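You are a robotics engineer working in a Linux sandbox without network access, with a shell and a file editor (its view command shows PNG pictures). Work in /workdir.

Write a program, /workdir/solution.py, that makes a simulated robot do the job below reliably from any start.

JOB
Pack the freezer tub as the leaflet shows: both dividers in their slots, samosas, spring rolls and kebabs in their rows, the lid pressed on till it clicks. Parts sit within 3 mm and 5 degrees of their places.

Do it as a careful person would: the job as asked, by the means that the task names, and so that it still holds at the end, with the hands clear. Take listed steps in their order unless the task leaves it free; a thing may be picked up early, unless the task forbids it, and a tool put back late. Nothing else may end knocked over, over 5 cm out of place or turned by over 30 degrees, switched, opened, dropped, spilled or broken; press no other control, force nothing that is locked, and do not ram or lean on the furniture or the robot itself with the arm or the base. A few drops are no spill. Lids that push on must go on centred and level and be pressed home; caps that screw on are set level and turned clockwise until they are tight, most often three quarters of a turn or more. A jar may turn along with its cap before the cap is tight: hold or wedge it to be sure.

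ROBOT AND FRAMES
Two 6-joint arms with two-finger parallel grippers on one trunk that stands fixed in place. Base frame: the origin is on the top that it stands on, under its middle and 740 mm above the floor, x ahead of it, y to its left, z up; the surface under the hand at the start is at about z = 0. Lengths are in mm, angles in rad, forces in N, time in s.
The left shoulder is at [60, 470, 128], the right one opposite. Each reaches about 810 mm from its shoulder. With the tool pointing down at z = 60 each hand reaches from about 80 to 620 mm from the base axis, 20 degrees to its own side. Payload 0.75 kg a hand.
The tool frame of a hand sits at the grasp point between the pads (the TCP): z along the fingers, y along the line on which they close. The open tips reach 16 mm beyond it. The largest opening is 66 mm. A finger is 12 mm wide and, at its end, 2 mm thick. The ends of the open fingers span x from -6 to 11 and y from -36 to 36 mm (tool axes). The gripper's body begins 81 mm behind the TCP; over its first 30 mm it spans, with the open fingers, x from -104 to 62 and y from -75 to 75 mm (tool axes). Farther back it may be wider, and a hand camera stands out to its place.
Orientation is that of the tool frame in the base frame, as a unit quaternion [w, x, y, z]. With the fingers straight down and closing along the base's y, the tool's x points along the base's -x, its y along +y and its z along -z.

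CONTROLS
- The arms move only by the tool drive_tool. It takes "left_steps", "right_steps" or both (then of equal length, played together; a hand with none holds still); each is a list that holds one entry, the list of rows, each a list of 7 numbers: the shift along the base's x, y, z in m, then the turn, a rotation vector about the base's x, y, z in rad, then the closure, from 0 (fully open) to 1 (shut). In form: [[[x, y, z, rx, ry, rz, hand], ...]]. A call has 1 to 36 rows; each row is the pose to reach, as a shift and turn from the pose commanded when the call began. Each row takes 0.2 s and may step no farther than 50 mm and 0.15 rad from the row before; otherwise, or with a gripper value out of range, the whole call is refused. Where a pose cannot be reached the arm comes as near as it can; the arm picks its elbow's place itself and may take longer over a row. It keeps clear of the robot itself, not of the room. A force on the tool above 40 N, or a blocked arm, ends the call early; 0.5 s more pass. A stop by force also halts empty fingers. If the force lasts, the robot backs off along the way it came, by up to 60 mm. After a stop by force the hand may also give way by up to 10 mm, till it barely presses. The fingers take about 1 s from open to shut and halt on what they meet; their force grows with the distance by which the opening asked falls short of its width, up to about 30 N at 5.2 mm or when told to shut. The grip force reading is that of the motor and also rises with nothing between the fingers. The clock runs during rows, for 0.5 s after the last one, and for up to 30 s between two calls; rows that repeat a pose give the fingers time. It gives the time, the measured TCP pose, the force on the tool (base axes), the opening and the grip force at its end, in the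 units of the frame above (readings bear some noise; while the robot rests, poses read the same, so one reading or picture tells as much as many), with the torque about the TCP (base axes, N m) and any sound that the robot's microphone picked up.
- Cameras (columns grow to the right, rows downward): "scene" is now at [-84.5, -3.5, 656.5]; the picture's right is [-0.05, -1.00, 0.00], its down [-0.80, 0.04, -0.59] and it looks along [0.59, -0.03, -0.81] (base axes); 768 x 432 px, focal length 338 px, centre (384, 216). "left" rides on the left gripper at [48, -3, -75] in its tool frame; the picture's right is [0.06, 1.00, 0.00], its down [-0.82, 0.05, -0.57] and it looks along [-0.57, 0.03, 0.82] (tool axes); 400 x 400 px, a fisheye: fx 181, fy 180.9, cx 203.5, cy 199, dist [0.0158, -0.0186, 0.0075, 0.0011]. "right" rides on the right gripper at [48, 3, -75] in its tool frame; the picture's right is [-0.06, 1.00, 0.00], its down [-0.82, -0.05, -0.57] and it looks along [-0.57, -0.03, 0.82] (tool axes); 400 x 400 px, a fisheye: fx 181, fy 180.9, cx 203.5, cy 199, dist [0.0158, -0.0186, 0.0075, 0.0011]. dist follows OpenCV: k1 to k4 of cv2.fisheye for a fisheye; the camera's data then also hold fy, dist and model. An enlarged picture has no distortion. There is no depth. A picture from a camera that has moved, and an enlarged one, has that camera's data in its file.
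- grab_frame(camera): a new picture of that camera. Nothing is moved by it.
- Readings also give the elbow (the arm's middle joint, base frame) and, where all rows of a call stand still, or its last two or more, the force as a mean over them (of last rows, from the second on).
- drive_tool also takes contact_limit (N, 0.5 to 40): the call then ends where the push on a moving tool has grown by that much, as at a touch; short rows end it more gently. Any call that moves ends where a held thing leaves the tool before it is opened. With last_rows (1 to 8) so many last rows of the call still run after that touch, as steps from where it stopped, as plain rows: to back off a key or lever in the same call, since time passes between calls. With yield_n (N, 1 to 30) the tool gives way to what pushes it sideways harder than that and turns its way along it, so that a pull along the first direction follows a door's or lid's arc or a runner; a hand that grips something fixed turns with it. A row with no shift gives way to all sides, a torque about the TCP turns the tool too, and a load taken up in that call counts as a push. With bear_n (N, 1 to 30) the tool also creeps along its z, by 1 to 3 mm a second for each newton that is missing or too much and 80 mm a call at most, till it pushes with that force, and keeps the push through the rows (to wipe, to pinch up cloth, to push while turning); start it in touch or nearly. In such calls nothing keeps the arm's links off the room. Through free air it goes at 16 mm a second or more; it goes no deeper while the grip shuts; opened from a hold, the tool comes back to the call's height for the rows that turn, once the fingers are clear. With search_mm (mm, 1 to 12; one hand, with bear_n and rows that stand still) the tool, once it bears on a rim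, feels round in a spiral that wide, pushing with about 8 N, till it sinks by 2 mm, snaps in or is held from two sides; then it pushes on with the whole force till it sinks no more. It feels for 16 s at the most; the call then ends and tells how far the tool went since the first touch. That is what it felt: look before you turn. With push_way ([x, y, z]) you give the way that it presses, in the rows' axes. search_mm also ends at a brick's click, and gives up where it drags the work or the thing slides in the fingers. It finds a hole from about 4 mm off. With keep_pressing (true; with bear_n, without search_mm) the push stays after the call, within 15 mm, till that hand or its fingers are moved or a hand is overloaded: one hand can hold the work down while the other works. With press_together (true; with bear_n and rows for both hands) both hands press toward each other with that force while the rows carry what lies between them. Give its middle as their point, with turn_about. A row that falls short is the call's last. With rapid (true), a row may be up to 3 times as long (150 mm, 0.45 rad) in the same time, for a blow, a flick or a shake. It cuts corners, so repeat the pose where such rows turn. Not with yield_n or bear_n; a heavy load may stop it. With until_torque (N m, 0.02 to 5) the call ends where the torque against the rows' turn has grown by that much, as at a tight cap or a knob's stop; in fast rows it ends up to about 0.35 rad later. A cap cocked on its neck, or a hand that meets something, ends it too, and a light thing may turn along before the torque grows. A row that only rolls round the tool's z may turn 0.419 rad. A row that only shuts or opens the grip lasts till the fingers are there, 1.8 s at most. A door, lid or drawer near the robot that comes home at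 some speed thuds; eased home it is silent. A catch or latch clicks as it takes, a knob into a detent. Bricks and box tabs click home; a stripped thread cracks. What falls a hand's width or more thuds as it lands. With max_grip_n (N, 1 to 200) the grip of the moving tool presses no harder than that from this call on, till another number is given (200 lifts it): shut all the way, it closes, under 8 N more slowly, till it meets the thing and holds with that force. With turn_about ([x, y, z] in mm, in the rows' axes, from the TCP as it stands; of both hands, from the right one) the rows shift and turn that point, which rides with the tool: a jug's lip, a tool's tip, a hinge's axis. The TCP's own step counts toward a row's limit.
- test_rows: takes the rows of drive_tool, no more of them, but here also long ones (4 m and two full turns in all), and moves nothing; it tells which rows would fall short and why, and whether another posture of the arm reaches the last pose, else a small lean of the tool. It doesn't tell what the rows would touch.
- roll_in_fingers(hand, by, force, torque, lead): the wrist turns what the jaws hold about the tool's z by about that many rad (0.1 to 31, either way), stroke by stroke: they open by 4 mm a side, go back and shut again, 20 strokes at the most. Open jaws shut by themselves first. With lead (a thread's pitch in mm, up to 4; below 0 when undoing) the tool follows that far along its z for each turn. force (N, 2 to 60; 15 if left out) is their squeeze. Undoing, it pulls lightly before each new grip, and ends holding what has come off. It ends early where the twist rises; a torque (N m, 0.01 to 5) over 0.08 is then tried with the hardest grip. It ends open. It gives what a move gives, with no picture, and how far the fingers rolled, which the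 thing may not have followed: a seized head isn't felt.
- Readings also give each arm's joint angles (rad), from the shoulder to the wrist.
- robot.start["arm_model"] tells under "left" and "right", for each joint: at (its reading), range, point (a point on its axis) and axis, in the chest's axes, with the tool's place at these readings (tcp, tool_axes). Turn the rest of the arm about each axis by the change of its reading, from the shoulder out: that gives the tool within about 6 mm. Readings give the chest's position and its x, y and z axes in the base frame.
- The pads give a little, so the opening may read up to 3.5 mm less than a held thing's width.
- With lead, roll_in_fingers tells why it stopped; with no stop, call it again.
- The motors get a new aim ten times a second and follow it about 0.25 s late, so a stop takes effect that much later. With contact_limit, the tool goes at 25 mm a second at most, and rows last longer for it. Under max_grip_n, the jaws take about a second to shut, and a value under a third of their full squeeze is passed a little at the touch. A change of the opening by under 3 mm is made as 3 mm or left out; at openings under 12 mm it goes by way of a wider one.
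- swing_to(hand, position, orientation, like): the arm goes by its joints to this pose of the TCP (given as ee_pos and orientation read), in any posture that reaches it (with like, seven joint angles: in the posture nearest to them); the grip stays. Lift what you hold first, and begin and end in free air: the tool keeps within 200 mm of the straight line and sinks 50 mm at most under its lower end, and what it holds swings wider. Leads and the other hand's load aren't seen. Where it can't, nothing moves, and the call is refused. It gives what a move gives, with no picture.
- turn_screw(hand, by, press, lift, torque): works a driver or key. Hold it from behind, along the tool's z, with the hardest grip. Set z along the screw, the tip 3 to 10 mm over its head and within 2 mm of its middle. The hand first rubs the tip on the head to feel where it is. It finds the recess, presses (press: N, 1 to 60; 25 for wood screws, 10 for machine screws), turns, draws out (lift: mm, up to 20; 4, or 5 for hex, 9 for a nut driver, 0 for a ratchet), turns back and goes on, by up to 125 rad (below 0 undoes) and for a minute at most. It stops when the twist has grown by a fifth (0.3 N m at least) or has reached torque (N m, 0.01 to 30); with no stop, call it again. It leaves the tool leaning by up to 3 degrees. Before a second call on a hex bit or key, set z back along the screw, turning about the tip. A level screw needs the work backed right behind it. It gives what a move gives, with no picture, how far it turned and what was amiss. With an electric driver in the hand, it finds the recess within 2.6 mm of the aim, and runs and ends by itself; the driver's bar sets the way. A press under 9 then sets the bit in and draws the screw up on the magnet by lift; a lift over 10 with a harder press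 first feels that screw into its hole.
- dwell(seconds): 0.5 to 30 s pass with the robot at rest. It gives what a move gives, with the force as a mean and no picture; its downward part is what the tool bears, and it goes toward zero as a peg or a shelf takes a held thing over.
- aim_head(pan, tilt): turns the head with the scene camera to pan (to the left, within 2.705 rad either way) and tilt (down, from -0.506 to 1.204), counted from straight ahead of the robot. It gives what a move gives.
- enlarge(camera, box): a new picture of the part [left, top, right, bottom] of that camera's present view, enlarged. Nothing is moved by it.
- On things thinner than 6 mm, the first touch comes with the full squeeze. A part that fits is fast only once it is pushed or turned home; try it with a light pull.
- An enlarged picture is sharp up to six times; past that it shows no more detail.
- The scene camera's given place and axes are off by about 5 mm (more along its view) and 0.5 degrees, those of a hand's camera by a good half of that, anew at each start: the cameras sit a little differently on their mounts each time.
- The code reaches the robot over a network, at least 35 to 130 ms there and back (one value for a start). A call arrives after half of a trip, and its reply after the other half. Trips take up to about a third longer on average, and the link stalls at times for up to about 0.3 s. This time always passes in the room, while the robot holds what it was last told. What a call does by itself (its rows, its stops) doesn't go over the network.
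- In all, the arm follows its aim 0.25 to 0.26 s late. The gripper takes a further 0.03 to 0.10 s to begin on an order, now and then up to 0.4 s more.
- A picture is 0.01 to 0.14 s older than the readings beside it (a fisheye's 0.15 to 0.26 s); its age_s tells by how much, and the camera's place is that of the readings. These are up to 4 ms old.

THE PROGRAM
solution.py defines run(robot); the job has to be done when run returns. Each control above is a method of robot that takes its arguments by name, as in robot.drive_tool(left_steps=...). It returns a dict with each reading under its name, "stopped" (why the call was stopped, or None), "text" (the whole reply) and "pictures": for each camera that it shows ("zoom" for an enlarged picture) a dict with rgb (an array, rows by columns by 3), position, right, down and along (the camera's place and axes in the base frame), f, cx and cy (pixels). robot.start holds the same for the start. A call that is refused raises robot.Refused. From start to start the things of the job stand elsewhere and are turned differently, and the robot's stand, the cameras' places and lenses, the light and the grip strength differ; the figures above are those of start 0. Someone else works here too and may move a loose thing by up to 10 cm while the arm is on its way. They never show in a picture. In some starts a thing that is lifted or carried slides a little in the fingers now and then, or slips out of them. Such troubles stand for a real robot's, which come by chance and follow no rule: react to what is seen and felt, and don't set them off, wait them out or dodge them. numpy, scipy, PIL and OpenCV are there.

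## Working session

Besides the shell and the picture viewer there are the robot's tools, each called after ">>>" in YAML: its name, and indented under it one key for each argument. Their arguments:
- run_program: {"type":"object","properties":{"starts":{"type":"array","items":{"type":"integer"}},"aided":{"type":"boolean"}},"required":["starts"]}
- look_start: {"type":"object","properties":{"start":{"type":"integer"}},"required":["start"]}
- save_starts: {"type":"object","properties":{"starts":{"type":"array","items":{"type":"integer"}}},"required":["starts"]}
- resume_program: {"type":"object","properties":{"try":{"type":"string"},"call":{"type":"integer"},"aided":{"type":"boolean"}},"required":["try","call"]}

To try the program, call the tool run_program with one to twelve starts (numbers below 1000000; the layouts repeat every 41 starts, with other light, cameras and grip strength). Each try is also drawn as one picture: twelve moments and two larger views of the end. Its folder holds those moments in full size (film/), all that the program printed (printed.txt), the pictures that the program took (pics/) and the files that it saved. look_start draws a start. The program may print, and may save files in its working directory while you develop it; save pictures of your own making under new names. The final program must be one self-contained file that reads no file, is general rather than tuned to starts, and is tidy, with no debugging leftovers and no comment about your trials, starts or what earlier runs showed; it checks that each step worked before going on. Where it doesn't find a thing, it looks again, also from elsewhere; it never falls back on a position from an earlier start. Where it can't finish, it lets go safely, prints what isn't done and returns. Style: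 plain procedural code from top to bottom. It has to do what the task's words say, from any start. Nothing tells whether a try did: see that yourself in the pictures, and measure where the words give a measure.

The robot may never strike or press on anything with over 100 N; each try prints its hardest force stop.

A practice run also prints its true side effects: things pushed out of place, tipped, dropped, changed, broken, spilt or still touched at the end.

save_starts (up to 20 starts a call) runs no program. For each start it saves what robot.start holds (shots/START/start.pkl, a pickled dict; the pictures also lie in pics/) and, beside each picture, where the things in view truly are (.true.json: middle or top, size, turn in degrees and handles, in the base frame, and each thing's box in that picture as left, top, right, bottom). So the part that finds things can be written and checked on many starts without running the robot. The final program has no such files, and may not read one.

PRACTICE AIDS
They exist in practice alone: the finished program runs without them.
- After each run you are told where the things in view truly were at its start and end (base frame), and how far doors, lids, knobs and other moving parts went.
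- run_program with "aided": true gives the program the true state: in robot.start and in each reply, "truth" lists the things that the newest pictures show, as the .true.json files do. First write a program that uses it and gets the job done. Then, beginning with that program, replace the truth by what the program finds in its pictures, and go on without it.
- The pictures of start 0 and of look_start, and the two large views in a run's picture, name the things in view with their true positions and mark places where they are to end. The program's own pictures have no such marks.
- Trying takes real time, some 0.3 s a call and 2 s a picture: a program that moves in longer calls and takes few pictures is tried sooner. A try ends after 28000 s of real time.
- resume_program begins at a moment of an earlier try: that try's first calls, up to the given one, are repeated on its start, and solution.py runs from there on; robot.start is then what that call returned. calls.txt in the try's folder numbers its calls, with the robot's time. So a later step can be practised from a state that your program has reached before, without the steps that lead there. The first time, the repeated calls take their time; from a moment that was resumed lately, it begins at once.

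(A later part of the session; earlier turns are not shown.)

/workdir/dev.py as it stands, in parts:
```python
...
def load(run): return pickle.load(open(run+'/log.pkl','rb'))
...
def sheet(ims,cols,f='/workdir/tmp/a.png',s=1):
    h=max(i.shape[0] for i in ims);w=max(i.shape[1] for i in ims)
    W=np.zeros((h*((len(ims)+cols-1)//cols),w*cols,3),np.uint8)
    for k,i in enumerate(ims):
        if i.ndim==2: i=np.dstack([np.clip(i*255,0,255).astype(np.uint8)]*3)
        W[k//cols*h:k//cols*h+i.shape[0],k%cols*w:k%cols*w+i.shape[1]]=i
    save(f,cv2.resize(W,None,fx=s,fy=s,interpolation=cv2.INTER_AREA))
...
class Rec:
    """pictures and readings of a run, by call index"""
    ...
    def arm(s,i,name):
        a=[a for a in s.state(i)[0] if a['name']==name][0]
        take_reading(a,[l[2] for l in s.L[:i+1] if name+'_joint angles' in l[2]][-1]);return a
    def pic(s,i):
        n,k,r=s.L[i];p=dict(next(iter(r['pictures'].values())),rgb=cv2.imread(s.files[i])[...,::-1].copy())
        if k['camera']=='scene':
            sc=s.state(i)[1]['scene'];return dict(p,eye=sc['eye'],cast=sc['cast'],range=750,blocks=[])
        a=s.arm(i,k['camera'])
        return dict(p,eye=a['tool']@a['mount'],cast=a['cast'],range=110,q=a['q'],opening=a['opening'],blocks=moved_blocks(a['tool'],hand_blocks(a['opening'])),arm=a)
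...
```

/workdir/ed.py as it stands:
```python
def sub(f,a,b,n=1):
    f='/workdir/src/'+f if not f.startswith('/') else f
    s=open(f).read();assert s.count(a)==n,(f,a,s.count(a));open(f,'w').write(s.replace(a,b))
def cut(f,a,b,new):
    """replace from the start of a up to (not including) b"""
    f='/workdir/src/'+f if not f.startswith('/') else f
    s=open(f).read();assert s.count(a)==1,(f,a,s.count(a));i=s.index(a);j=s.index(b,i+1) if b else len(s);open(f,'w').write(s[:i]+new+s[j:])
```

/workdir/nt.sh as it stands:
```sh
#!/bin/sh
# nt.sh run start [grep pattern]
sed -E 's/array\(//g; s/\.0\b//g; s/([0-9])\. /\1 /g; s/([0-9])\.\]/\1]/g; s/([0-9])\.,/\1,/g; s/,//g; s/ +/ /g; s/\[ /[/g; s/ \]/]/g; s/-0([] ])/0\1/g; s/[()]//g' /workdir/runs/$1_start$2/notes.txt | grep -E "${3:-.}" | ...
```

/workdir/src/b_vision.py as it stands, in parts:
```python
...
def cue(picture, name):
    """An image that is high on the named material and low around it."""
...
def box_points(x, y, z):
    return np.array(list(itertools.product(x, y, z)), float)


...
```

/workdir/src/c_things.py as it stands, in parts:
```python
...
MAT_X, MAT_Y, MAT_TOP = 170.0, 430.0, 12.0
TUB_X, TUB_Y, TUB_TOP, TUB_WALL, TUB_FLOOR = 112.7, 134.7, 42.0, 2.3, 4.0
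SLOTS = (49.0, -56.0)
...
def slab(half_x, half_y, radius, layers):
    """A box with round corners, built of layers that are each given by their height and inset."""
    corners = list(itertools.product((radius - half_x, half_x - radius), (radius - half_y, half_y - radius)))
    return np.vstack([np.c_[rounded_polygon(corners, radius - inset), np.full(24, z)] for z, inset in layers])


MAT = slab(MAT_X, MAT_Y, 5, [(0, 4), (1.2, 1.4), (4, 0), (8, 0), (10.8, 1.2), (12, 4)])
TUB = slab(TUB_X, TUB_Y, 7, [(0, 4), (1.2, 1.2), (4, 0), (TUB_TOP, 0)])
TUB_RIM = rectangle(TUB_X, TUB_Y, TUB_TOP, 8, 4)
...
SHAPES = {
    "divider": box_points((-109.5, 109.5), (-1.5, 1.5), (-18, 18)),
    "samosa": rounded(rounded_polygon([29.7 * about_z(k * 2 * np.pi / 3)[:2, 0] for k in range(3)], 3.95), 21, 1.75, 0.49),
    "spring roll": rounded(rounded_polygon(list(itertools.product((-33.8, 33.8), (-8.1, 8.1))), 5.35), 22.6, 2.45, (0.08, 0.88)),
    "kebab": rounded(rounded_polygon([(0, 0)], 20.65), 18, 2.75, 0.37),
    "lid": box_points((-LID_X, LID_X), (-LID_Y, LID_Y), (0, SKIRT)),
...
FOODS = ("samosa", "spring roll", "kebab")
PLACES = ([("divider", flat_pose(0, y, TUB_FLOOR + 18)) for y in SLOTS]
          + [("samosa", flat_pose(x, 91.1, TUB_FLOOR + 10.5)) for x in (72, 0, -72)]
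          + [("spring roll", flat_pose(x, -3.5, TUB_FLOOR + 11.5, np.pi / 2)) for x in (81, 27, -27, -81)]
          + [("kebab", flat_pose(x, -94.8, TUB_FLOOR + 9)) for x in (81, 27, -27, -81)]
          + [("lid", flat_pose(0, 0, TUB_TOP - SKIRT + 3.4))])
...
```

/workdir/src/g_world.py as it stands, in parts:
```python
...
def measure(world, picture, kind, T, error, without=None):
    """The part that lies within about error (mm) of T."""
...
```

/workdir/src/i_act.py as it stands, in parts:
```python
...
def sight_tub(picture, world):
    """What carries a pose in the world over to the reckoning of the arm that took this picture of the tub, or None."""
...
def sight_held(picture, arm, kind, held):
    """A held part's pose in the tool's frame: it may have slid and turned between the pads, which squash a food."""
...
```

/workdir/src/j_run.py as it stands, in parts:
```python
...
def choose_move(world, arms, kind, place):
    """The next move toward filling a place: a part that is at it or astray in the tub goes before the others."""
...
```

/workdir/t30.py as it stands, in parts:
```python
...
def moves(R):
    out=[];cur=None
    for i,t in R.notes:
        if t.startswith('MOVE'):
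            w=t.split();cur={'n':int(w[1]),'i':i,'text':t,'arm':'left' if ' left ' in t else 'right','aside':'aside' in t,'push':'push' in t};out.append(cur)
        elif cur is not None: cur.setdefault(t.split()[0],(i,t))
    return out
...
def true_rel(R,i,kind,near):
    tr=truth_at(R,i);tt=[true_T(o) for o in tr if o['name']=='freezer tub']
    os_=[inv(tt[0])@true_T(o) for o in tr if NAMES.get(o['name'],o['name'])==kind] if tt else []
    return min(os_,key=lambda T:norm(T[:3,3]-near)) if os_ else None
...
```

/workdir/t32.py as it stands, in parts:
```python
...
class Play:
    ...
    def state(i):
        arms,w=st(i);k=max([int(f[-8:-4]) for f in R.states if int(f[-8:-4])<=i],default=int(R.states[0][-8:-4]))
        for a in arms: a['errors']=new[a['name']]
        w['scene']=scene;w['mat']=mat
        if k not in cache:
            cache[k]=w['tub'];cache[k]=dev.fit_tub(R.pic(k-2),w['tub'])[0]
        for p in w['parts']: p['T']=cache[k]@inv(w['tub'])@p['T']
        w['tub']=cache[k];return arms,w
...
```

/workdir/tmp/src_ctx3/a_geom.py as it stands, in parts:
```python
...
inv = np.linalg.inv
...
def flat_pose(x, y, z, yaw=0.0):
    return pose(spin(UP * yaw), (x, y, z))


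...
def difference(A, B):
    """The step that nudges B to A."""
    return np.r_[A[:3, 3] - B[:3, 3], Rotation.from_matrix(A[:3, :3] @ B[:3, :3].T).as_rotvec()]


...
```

View /workdir/tmp/rect.png

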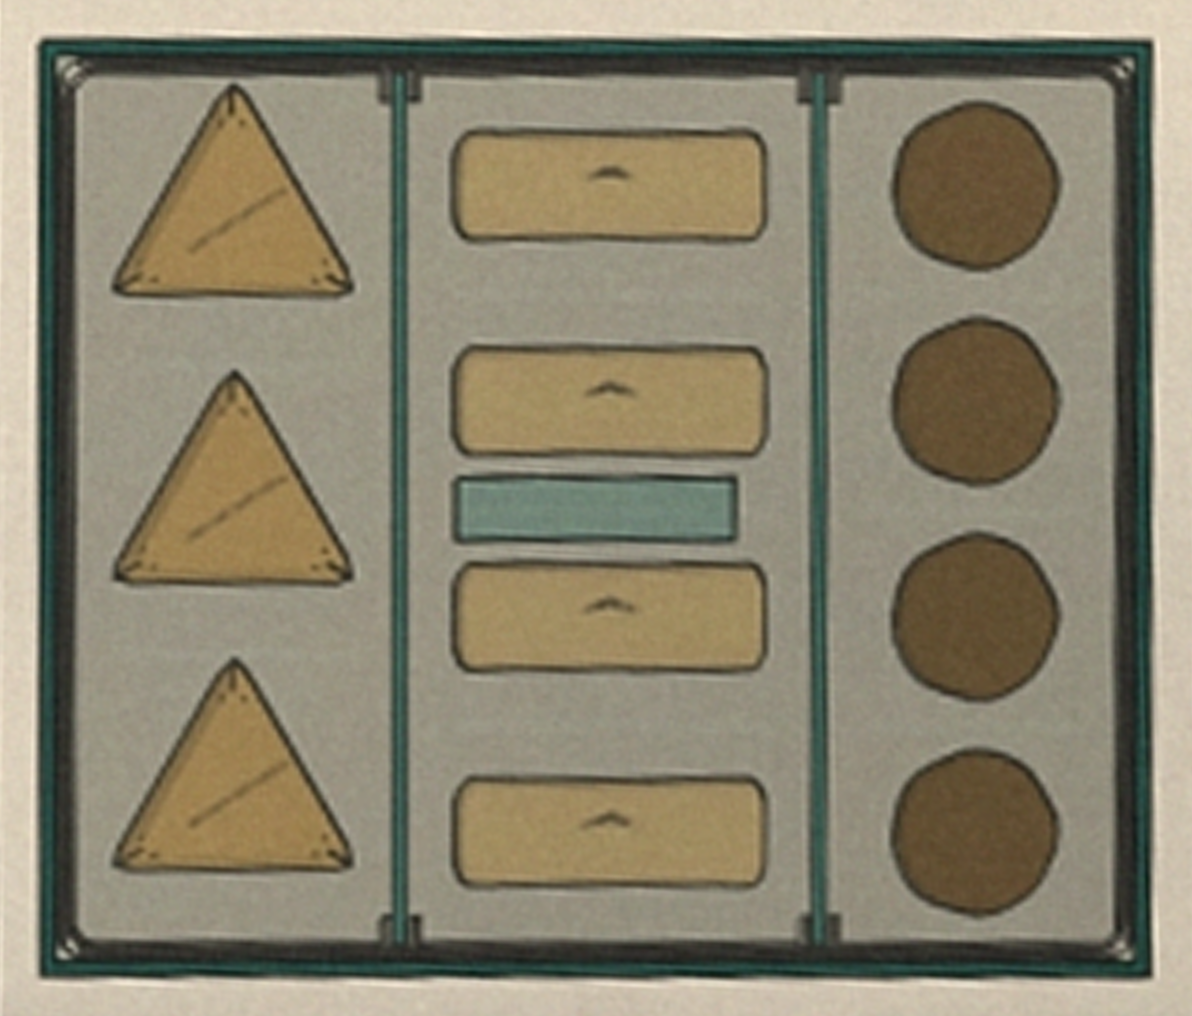

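```bash
cd /workdir; python - <<'E'
import json,glob
for s in range(20):
    f=glob.glob('shots/%d/pics/*scene*.true.json'%s)[0];t=json.load(open(f));t=t if isinstance(t,list) else t.get('things',t)
    if s==0: print([o for o in t if o['name'] in('samosa','spring roll','kebab')][::4])
    print(s,[(o['name'][:3],o['tilt']) for o in t if o.get('tilt',0)>2],[int(o['yaw']) for o in t if o['name']=='samosa'],[int(o['yaw']) for o in t if o['name']=='spring roll'])
E
```

```text
[{'name': 'samosa', 'centre': [146.0, 318.0, 11.0], 'size': [60.0, 53.0, 21.0], 'yaw': -133.0, 'tilt': 0, 'foot_top_z': [0.0, 21.0], 'box': [192, 317, 224, 349]}, {'name': 'spring roll', 'centre': [355.0, 393.0, 24.0], 'size': [78.0, 27.0, 23.0], 'yaw': -88.0, 'tilt': 0, 'foot_top_z': [12.0, 35.0], 'box': [179, 228, 218, 242]}, {'name': 'kebab', 'centre': [385.0, 187.0, 21.0], 'size': [41.0, 41.0, 18.0], 'yaw': -20.0, 'tilt': 0, 'foot_top_z': [12.0, 30.0], 'box': [283, 212, 301, 229]}]
0 [('sam', 13)] [-133, -31, 36] [-87, -88, -115, -93]
1 [('spr', 17)] [169, -157, 149] [-87, -94, -106, 136]
2 [('spr', 180)] [-82, 27, 77] [-102, 107, -88, 61]
3 [] [124, -4, -86] [110, 166, -88, -118]
4 [('spr', 38)] [-37, -102, -86] [143, 55, -91, 180]
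5 [('sam', 9)] [-31, 46, -61] [-87, -94, -155, 81]
6 [] [76, -102, -172] [-84, -179, -15, 76]
7 [('spr', 30)] [-99, -102, -86] [-37, -55, -36, -47]
8 [('sam', 177), ('spr', 19)] [-120, 98, -136] [31, -25, -153, -135]
9 [('sam', 6)] [10, -122, 28] [-6, -94, -88, -18]
10 [('sam', 21), ('sam', 33), ('spr', 21)] [-154, -176, -11] [-176, 177, 25, 135]
11 [('sam', 12), ('sam', 30)] [-98, -35, 146] [-97, 128, 63, 116]
12 [] [-3, -102, -86] [45, 121, 3, 109]
13 [('spr', 14), ('keb', 45)] [-33, -102, -86] [140, 149, 116, 156]
14 [('sam', 9)] [29, -102, -164] [7, 156, 51, -94]
15 [('spr', 15), ('spr', 14), ('spr', 180), ('keb', 24)] [156, 91, 95] [38, -176, -6, -108]
16 [('sam', 11), ('spr', 15), ('spr', 17)] [68, 163, 105] [-87, 30, -73, -92]
17 [] [-83, -102, -86] [1, -90, 78, -122]
18 [('sam', 26), ('spr', 16)] [-159, -102, -46] [94, 112, 104, 42]
19 [('sam', 44), ('sam', 18)] [175, 86, 154] [92, 174, 15, -81]
```

```bash
cd /workdir; cat > tmp/e9.py <<'E'
ims=[]
for s in (8,2,15):
    R=Rec('runs/020_start%d'%s);k=[m for m in moves(R) if m['n']==13][0]['i'];p=R.pic(k-2)
    print(s,[(o['name'][:3],o['centre'][:2],o['yaw'],o['tilt']) for o in R.L[k-2][2]['truth'] if o['name'] in FOODS[:2]])
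    ims.append(cv2.resize(p['rgb'][20:400,80:500],None,fx=1.5,fy=1.5,interpolation=cv2.INTER_CUBIC))
R=Rec('runs/020_start8');row=[R.pic(m['seen'][0])['rgb'] for m in moves(R) if m['n'] in (2,3,4) and 'seen' in m]
sheet(ims,3,'tmp/b.png');a=cv2.imread('tmp/b.png')[...,::-1];sheet([a,np.hstack(row[:4])],1)
E
python t32.py "exec(open('tmp/e9.py').read())"
```

```text
8 [('sam', [472.0, -22.0], 150.0, 0), ('sam', [328.0, -7.0], 29.0, 0), ('sam', [398.0, -7.0], -150.0, 177), ('spr', [428.0, -109.0], -91.0, 0), ('spr', [375.0, -108.0], -91.0, 0), ('spr', [321.0, -110.0], -91.0, 0), ('spr', [483.0, -110.0], 89.0, 0)]
2 [('sam', [411.0, 84.0], -90.0, 0), ('sam', [469.0, 89.0], 29.0, 0), ('sam', [326.0, 91.0], 30.0, 0), ('spr', [376.0, -10.0], 90.0, 0), ('spr', [484.0, -13.0], 89.0, 0), ('spr', [430.0, -10.0], -90.0, 0), ('spr', [323.0, -11.0], 90.0, 180)]
15 [('sam', [472.0, 74.0], 150.0, 0), ('sam', [401.0, 91.0], 30.0, 0), ('sam', [329.0, 92.0], 29.0, 0), ('spr', [322.0, -13.0], -90.0, 0), ('spr', [377.0, -13.0], 90.0, 0), ('spr', [485.0, -14.0], 90.0, 180), ('spr', [430.0, -14.0], 90.0, 0)]
```

View /workdir/tmp/a.png

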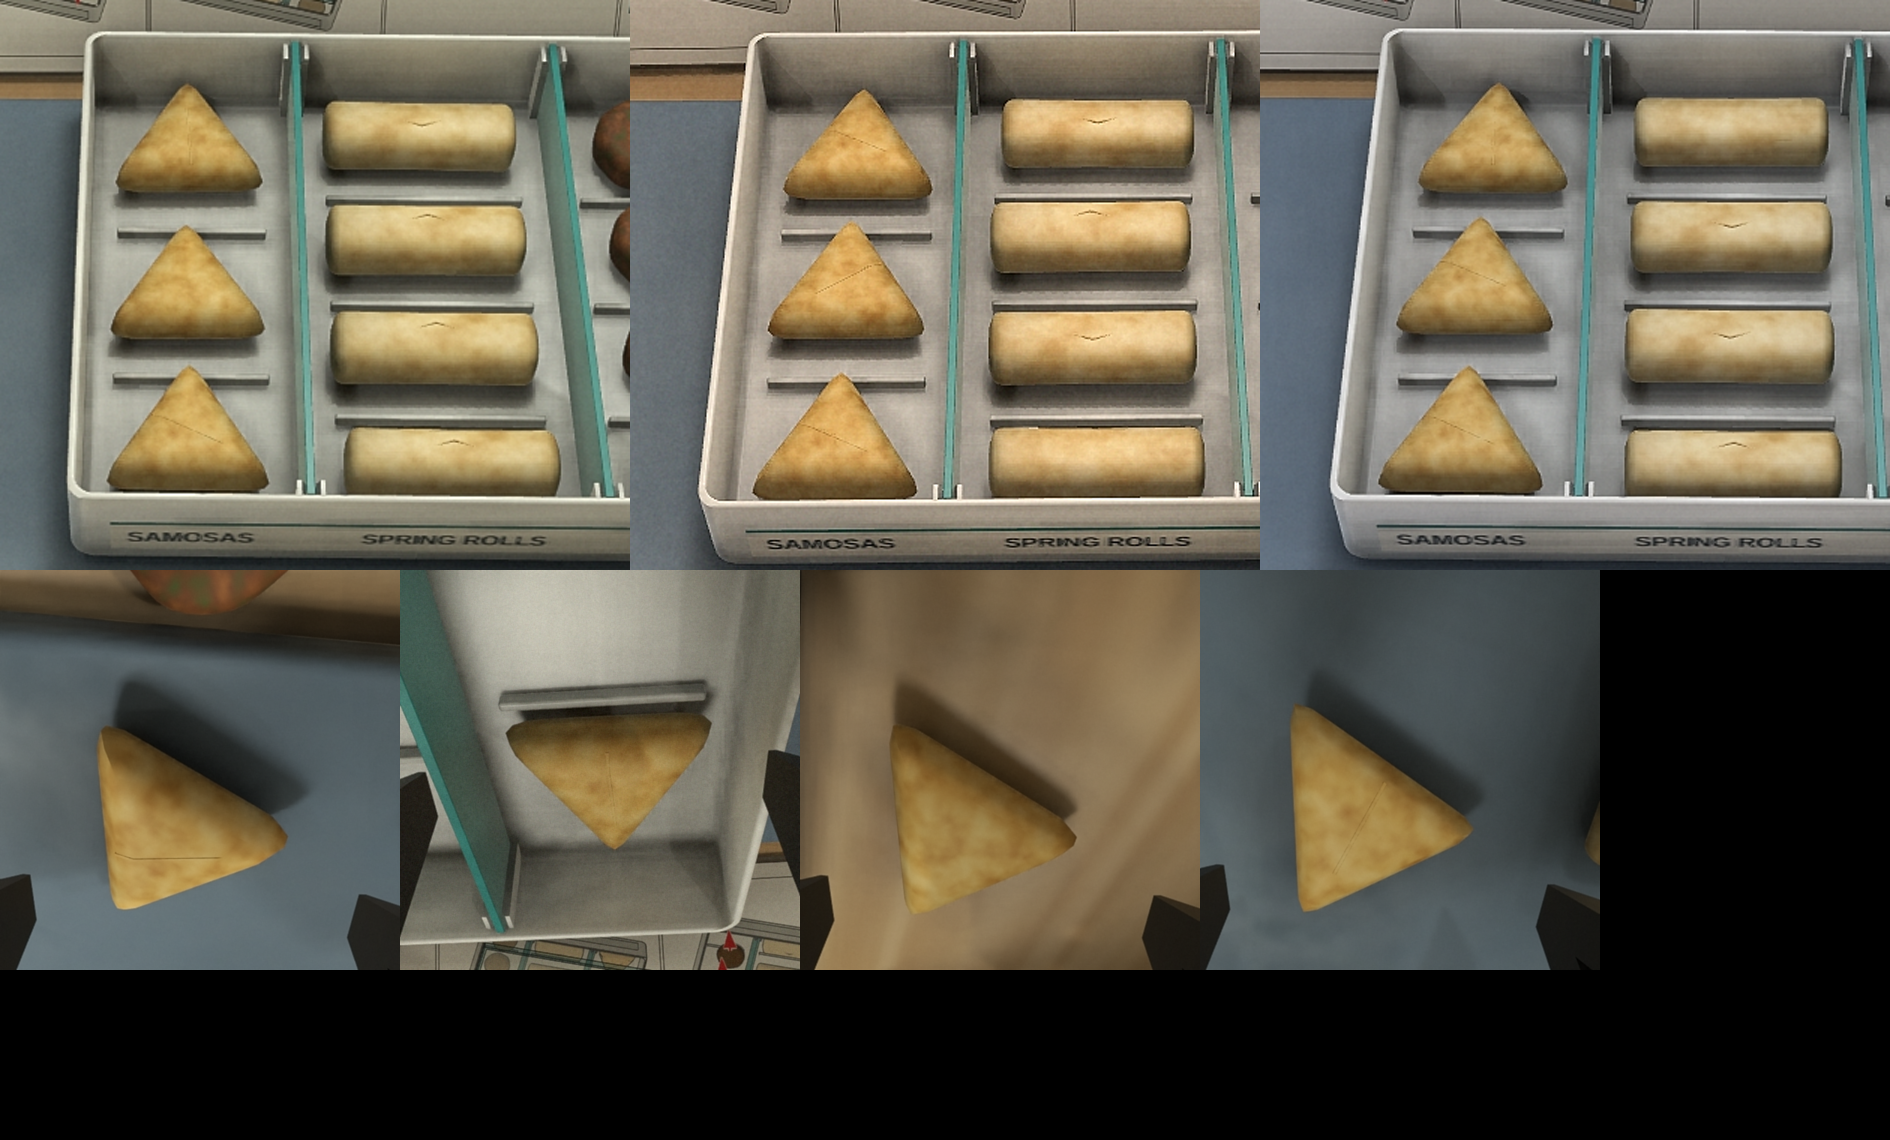

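```bash
cd /workdir; for s in 0 2 4 8 10 15; do ./nt.sh 020 $s | awk '/MOVE 13/{f=1} f' | grep -E "seen|held|tub|hover|SOUND|inspect" | sed -E 's/^ *[0-9]+ //' | cut -c1-60 | tr '\n' '|'; echo; done; cat > tmp/e9.py <<'E'
ims=[];cs=[]
for s in (0,2,10,15):
    R=Rec('runs/020_start%d'%s);m=[m for m in moves(R) if m['n']==13][0];p=R.pic(m['seen'][0]);ims.append(p['rgb']);cs.append(cue(p,'teal'))
sheet(ims+cs,4)
E
python t32.py "exec(open('tmp/e9.py').read())"
```

```text
seen 0.55 [-2 -0.7 -1.8 0.3 0.6 -0.2]|seen 0.97 [-1.8 0 -1.4 0.3 0.6 -0.1]|held 0.93 [-2.8 0 -0.3 -0.3 0.8 0.2] 15.4|tub 0.99 [1.4 1.5 -1.3 0 0 -0.2]|hover [0.5 0.4 -1.7 0.2 -0.1 0.1] [1 -1 45.5 0 1] [402 -27 -|SOUND snap|tub 0.99 [1.2 0.4 -0.4 0 -0.2 0.1]|inspect 0.25 [-0.4 0.3 2.5 -0.2 0.1 -0.2]|
seen 0.56 [-1.6 0.4 2.1 0.4 0.4 -0.4]|held 0.95 [-0.8 0.1 1.9 -0.8 0.2 0.1] 15.4|tub 0.75 [0.5 0.2 0.4 0.2 0 0.1]|hover [-0.5 0.2 1 0.1 0 0] [1 0 45.5 0 0] [403 -8 -90]|SOUND snap|tub 1 [1.2 1 -0.7 0 -0.1 -0.1]|inspect 0.25 [0.2 0 1.6 -0.1 0 -0.1]|
seen 1 [-1 0.1 2.1 0.3 0.7 -0.1]|held 0.93 [-2.9 0 1.4 -0.7 1.5 0.3] 15.6|tub 1 [0 0.9 0.1 0.1 0 0]|hover [-0.4 0 1 0.1 0.2 0] [0 0 43.5 0 0] [404 -57 -90]|SOUND snap|tub 1 [1.1 1.9 -0.7 -0.1 -0.1 -0.1]|inspect 0.25 [-0.3 -1 3.2 0 0.1 -0.2]|
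seen 1 [-1.3 -0.3 2 0.1 0.6 -0.2]|held 0.95 [-3 -0.2 1.5 -0.4 1.3 0.1] 15.2|tub 0.96 [0.2 0.8 -0.4 0 0 -0.1]|hover [0 1.2 0.2 0.2 -0.1 0.2] [0 -1 44.5 0 0] [402 -107 -91|SOUND snap|tub 1 [0.6 1.3 -0.8 -0.1 -0.1 0.1]|inspect 0.25 [-0.2 -0.8 2.8 -0.1 0.1 -0.1]|
seen 1 [0.3 -0.6 1.8 0.1 0.6 -0.3]|held 0.94 [-1 0 1.5 -0.7 0 0.1] 15.5|tub 0.83 [0 0.5 0.3 0 0 -0.1]|hover [-0.1 -0.1 2.1 -0.1 -0.1 0] [0 0 43.5 0 0] [402 -109 -|SOUND snap|tub 1 [0 0.1 -0.3 0 -0.1 0.1]|inspect 0.25 [0.1 0.3 1.8 -0.1 0 -0.2]|
seen 1 [-0.8 0.1 2.4 0.4 0.8 -0.1]|held 0.96 [-1.7 0.1 2.4 -0.9 1.4 0.2] 15.2|tub 0.99 [-0.8 -0.3 -1 0 0 0.1]|hover [0.4 0 1.7 0.1 0 -0.2] [0 0 42.5 0 0] [403 -9 -90]|SOUND snap|tub 1 [0.1 0.3 -0.3 0.1 0 0]|inspect 0.25 [0.1 0.2 1.9 -0.1 0.1 -0.3]|
```

View /workdir/tmp/a.png

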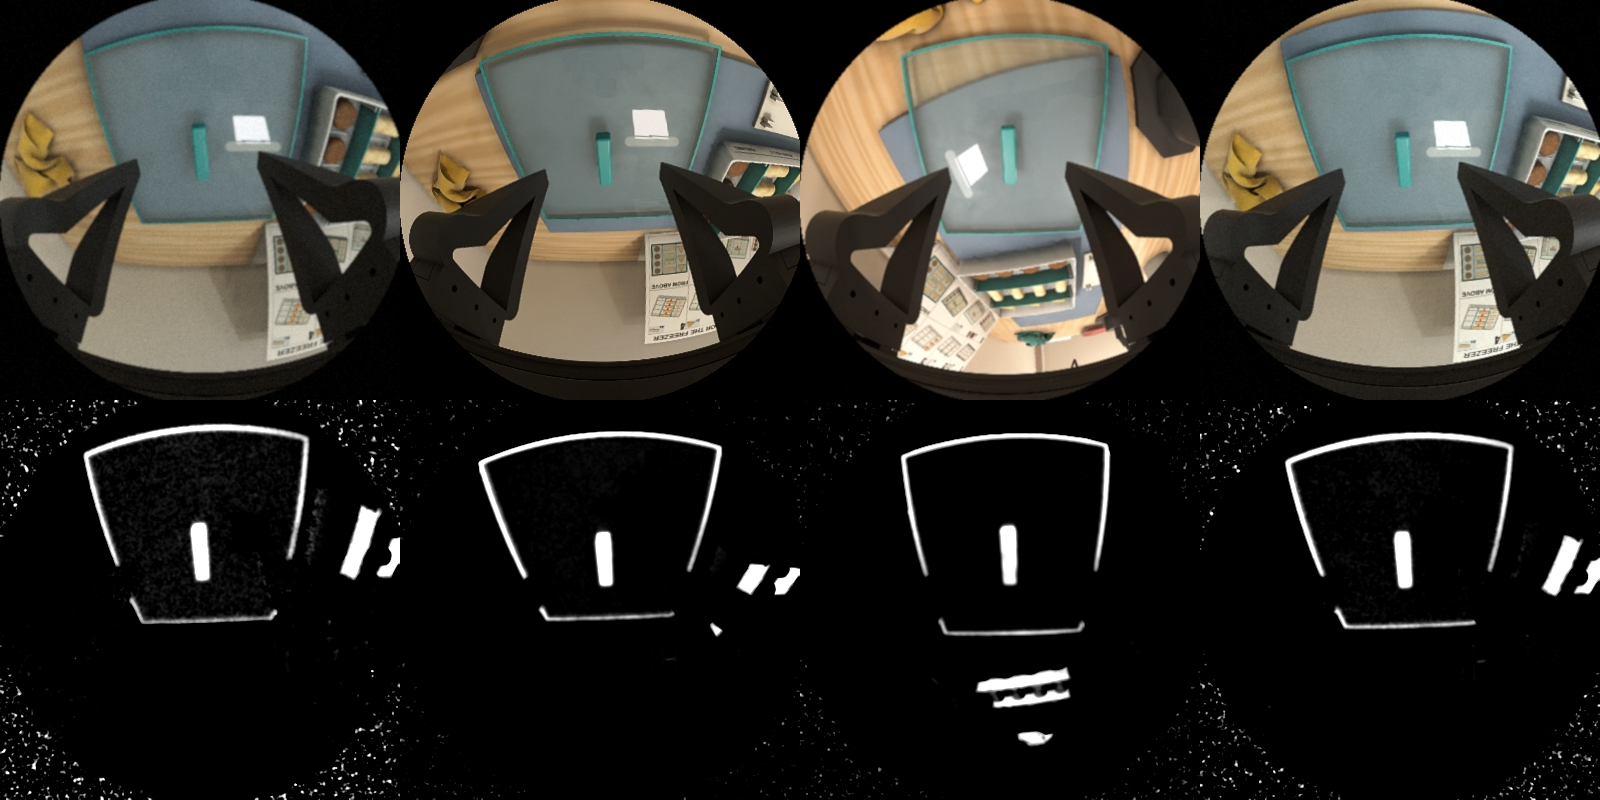

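```bash
cd /workdir; python - <<'E'
from ed import *
sub('c_things.py','112.7, 134.7, 42.0, 2.3, 4.0','113.2, 135.2, 42.0, 2.8, 4.0')
sub('c_things.py','TUB = slab(TUB_X, TUB_Y, 7, [(0, 4), (1.2, 1.2)','TUB = slab(TUB_X, TUB_Y, 4, [(0, 3.9), (1.2, 1.2)')
sub('c_things.py','flat_pose(x, 91.1, TUB_FLOOR + 10.5)) for x in (72, 0, -72)','flat_pose(x + 0.3, 91, TUB_FLOOR + 10.5)) for x in (72, 0, -72)')
E
cat > tmp/e9.py <<'E'
D=[]
for s in (0,2,4,8,10,15):
    R=Rec('runs/020_start%d'%s);m=[m for m in moves(R) if m['n']==13][-1];arms,w=R.state(m['i']);mv=choose_move(w,arms,*PLACES[13]);ih=m['held'][0]
    D.append((R.pic(m['seen'][0]),R.pic(ih),w,mv,R.arm(m['gripped'][0],m['arm'])['tool'],true_rel(R,ih,'lid',np.zeros(3))))
for X,Y,S,K in ((116.6,138.7,11,0),(117.3,139.3,11,0),(117.3,139.3,12,0),(117.3,139.3,11,.6),(117.3,139.3,12,.6),(117.8,139.8,11,.6)):
    SHAPES['lid']=box_points((-X,X),(-Y,Y),(0,S));dev.KNOB=slab(8+K,34+K,2.5,[(S,0),(26.5,0),(28.3,.7),(29,2.4)]);out=[]
    for p,q,w,mv,tool,true in D:
        T=measure(w,p,'lid',mv['start'],9,mv['part'])['T'];h0=inv(tool)@T;h0[1,3]=inv(mv['grasp']['tool'])[1,3]
        h,_=sight_held(q,q['arm'],'lid',h0);sh=sight_tub(q,w)
        out.append(np.r_[difference(T,mv['start'])[[2,4]]*[1,57.3],difference(h,h0)[[0,2,4]]*[1,1,57.3],(inv(sh@w['tub'])@q['arm']['tool']@h-true)[:3,3]])
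    print((X,Y,S,K),np.mean(out,0),np.std(out,0)[-3:])
E
python t32.py "exec(open('tmp/e9.py').read())"
```

```text
(116.6, 138.7, 11, 0) [ 1.5   0.59 -2.04  1.41  0.37 -0.53 -0.51  2.17] [0.71 0.46 0.97]
(117.3, 139.3, 11, 0) [ 0.46  0.56 -1.87  0.89  0.35 -0.51 -0.36  1.62] [0.71 0.41 0.96]
(117.3, 139.3, 12, 0) [-0.52  0.55 -2.02  0.86  0.36 -0.48 -0.21  0.68] [0.7  0.39 0.97]
(117.3, 139.3, 11, 0.6) [ 0.42  0.57 -2.54  0.93  0.44 -0.33  0.32  1.59] [1.   0.42 0.94]
(117.3, 139.3, 12, 0.6) [-0.55  0.57 -2.47  0.96  0.44 -0.36  0.26  0.58] [0.86 0.4  0.95]
(117.8, 139.8, 11, 0.6) [-0.36  0.55 -2.31  0.52  0.43 -0.42  0.38  1.19] [0.95 0.42 0.93]
```

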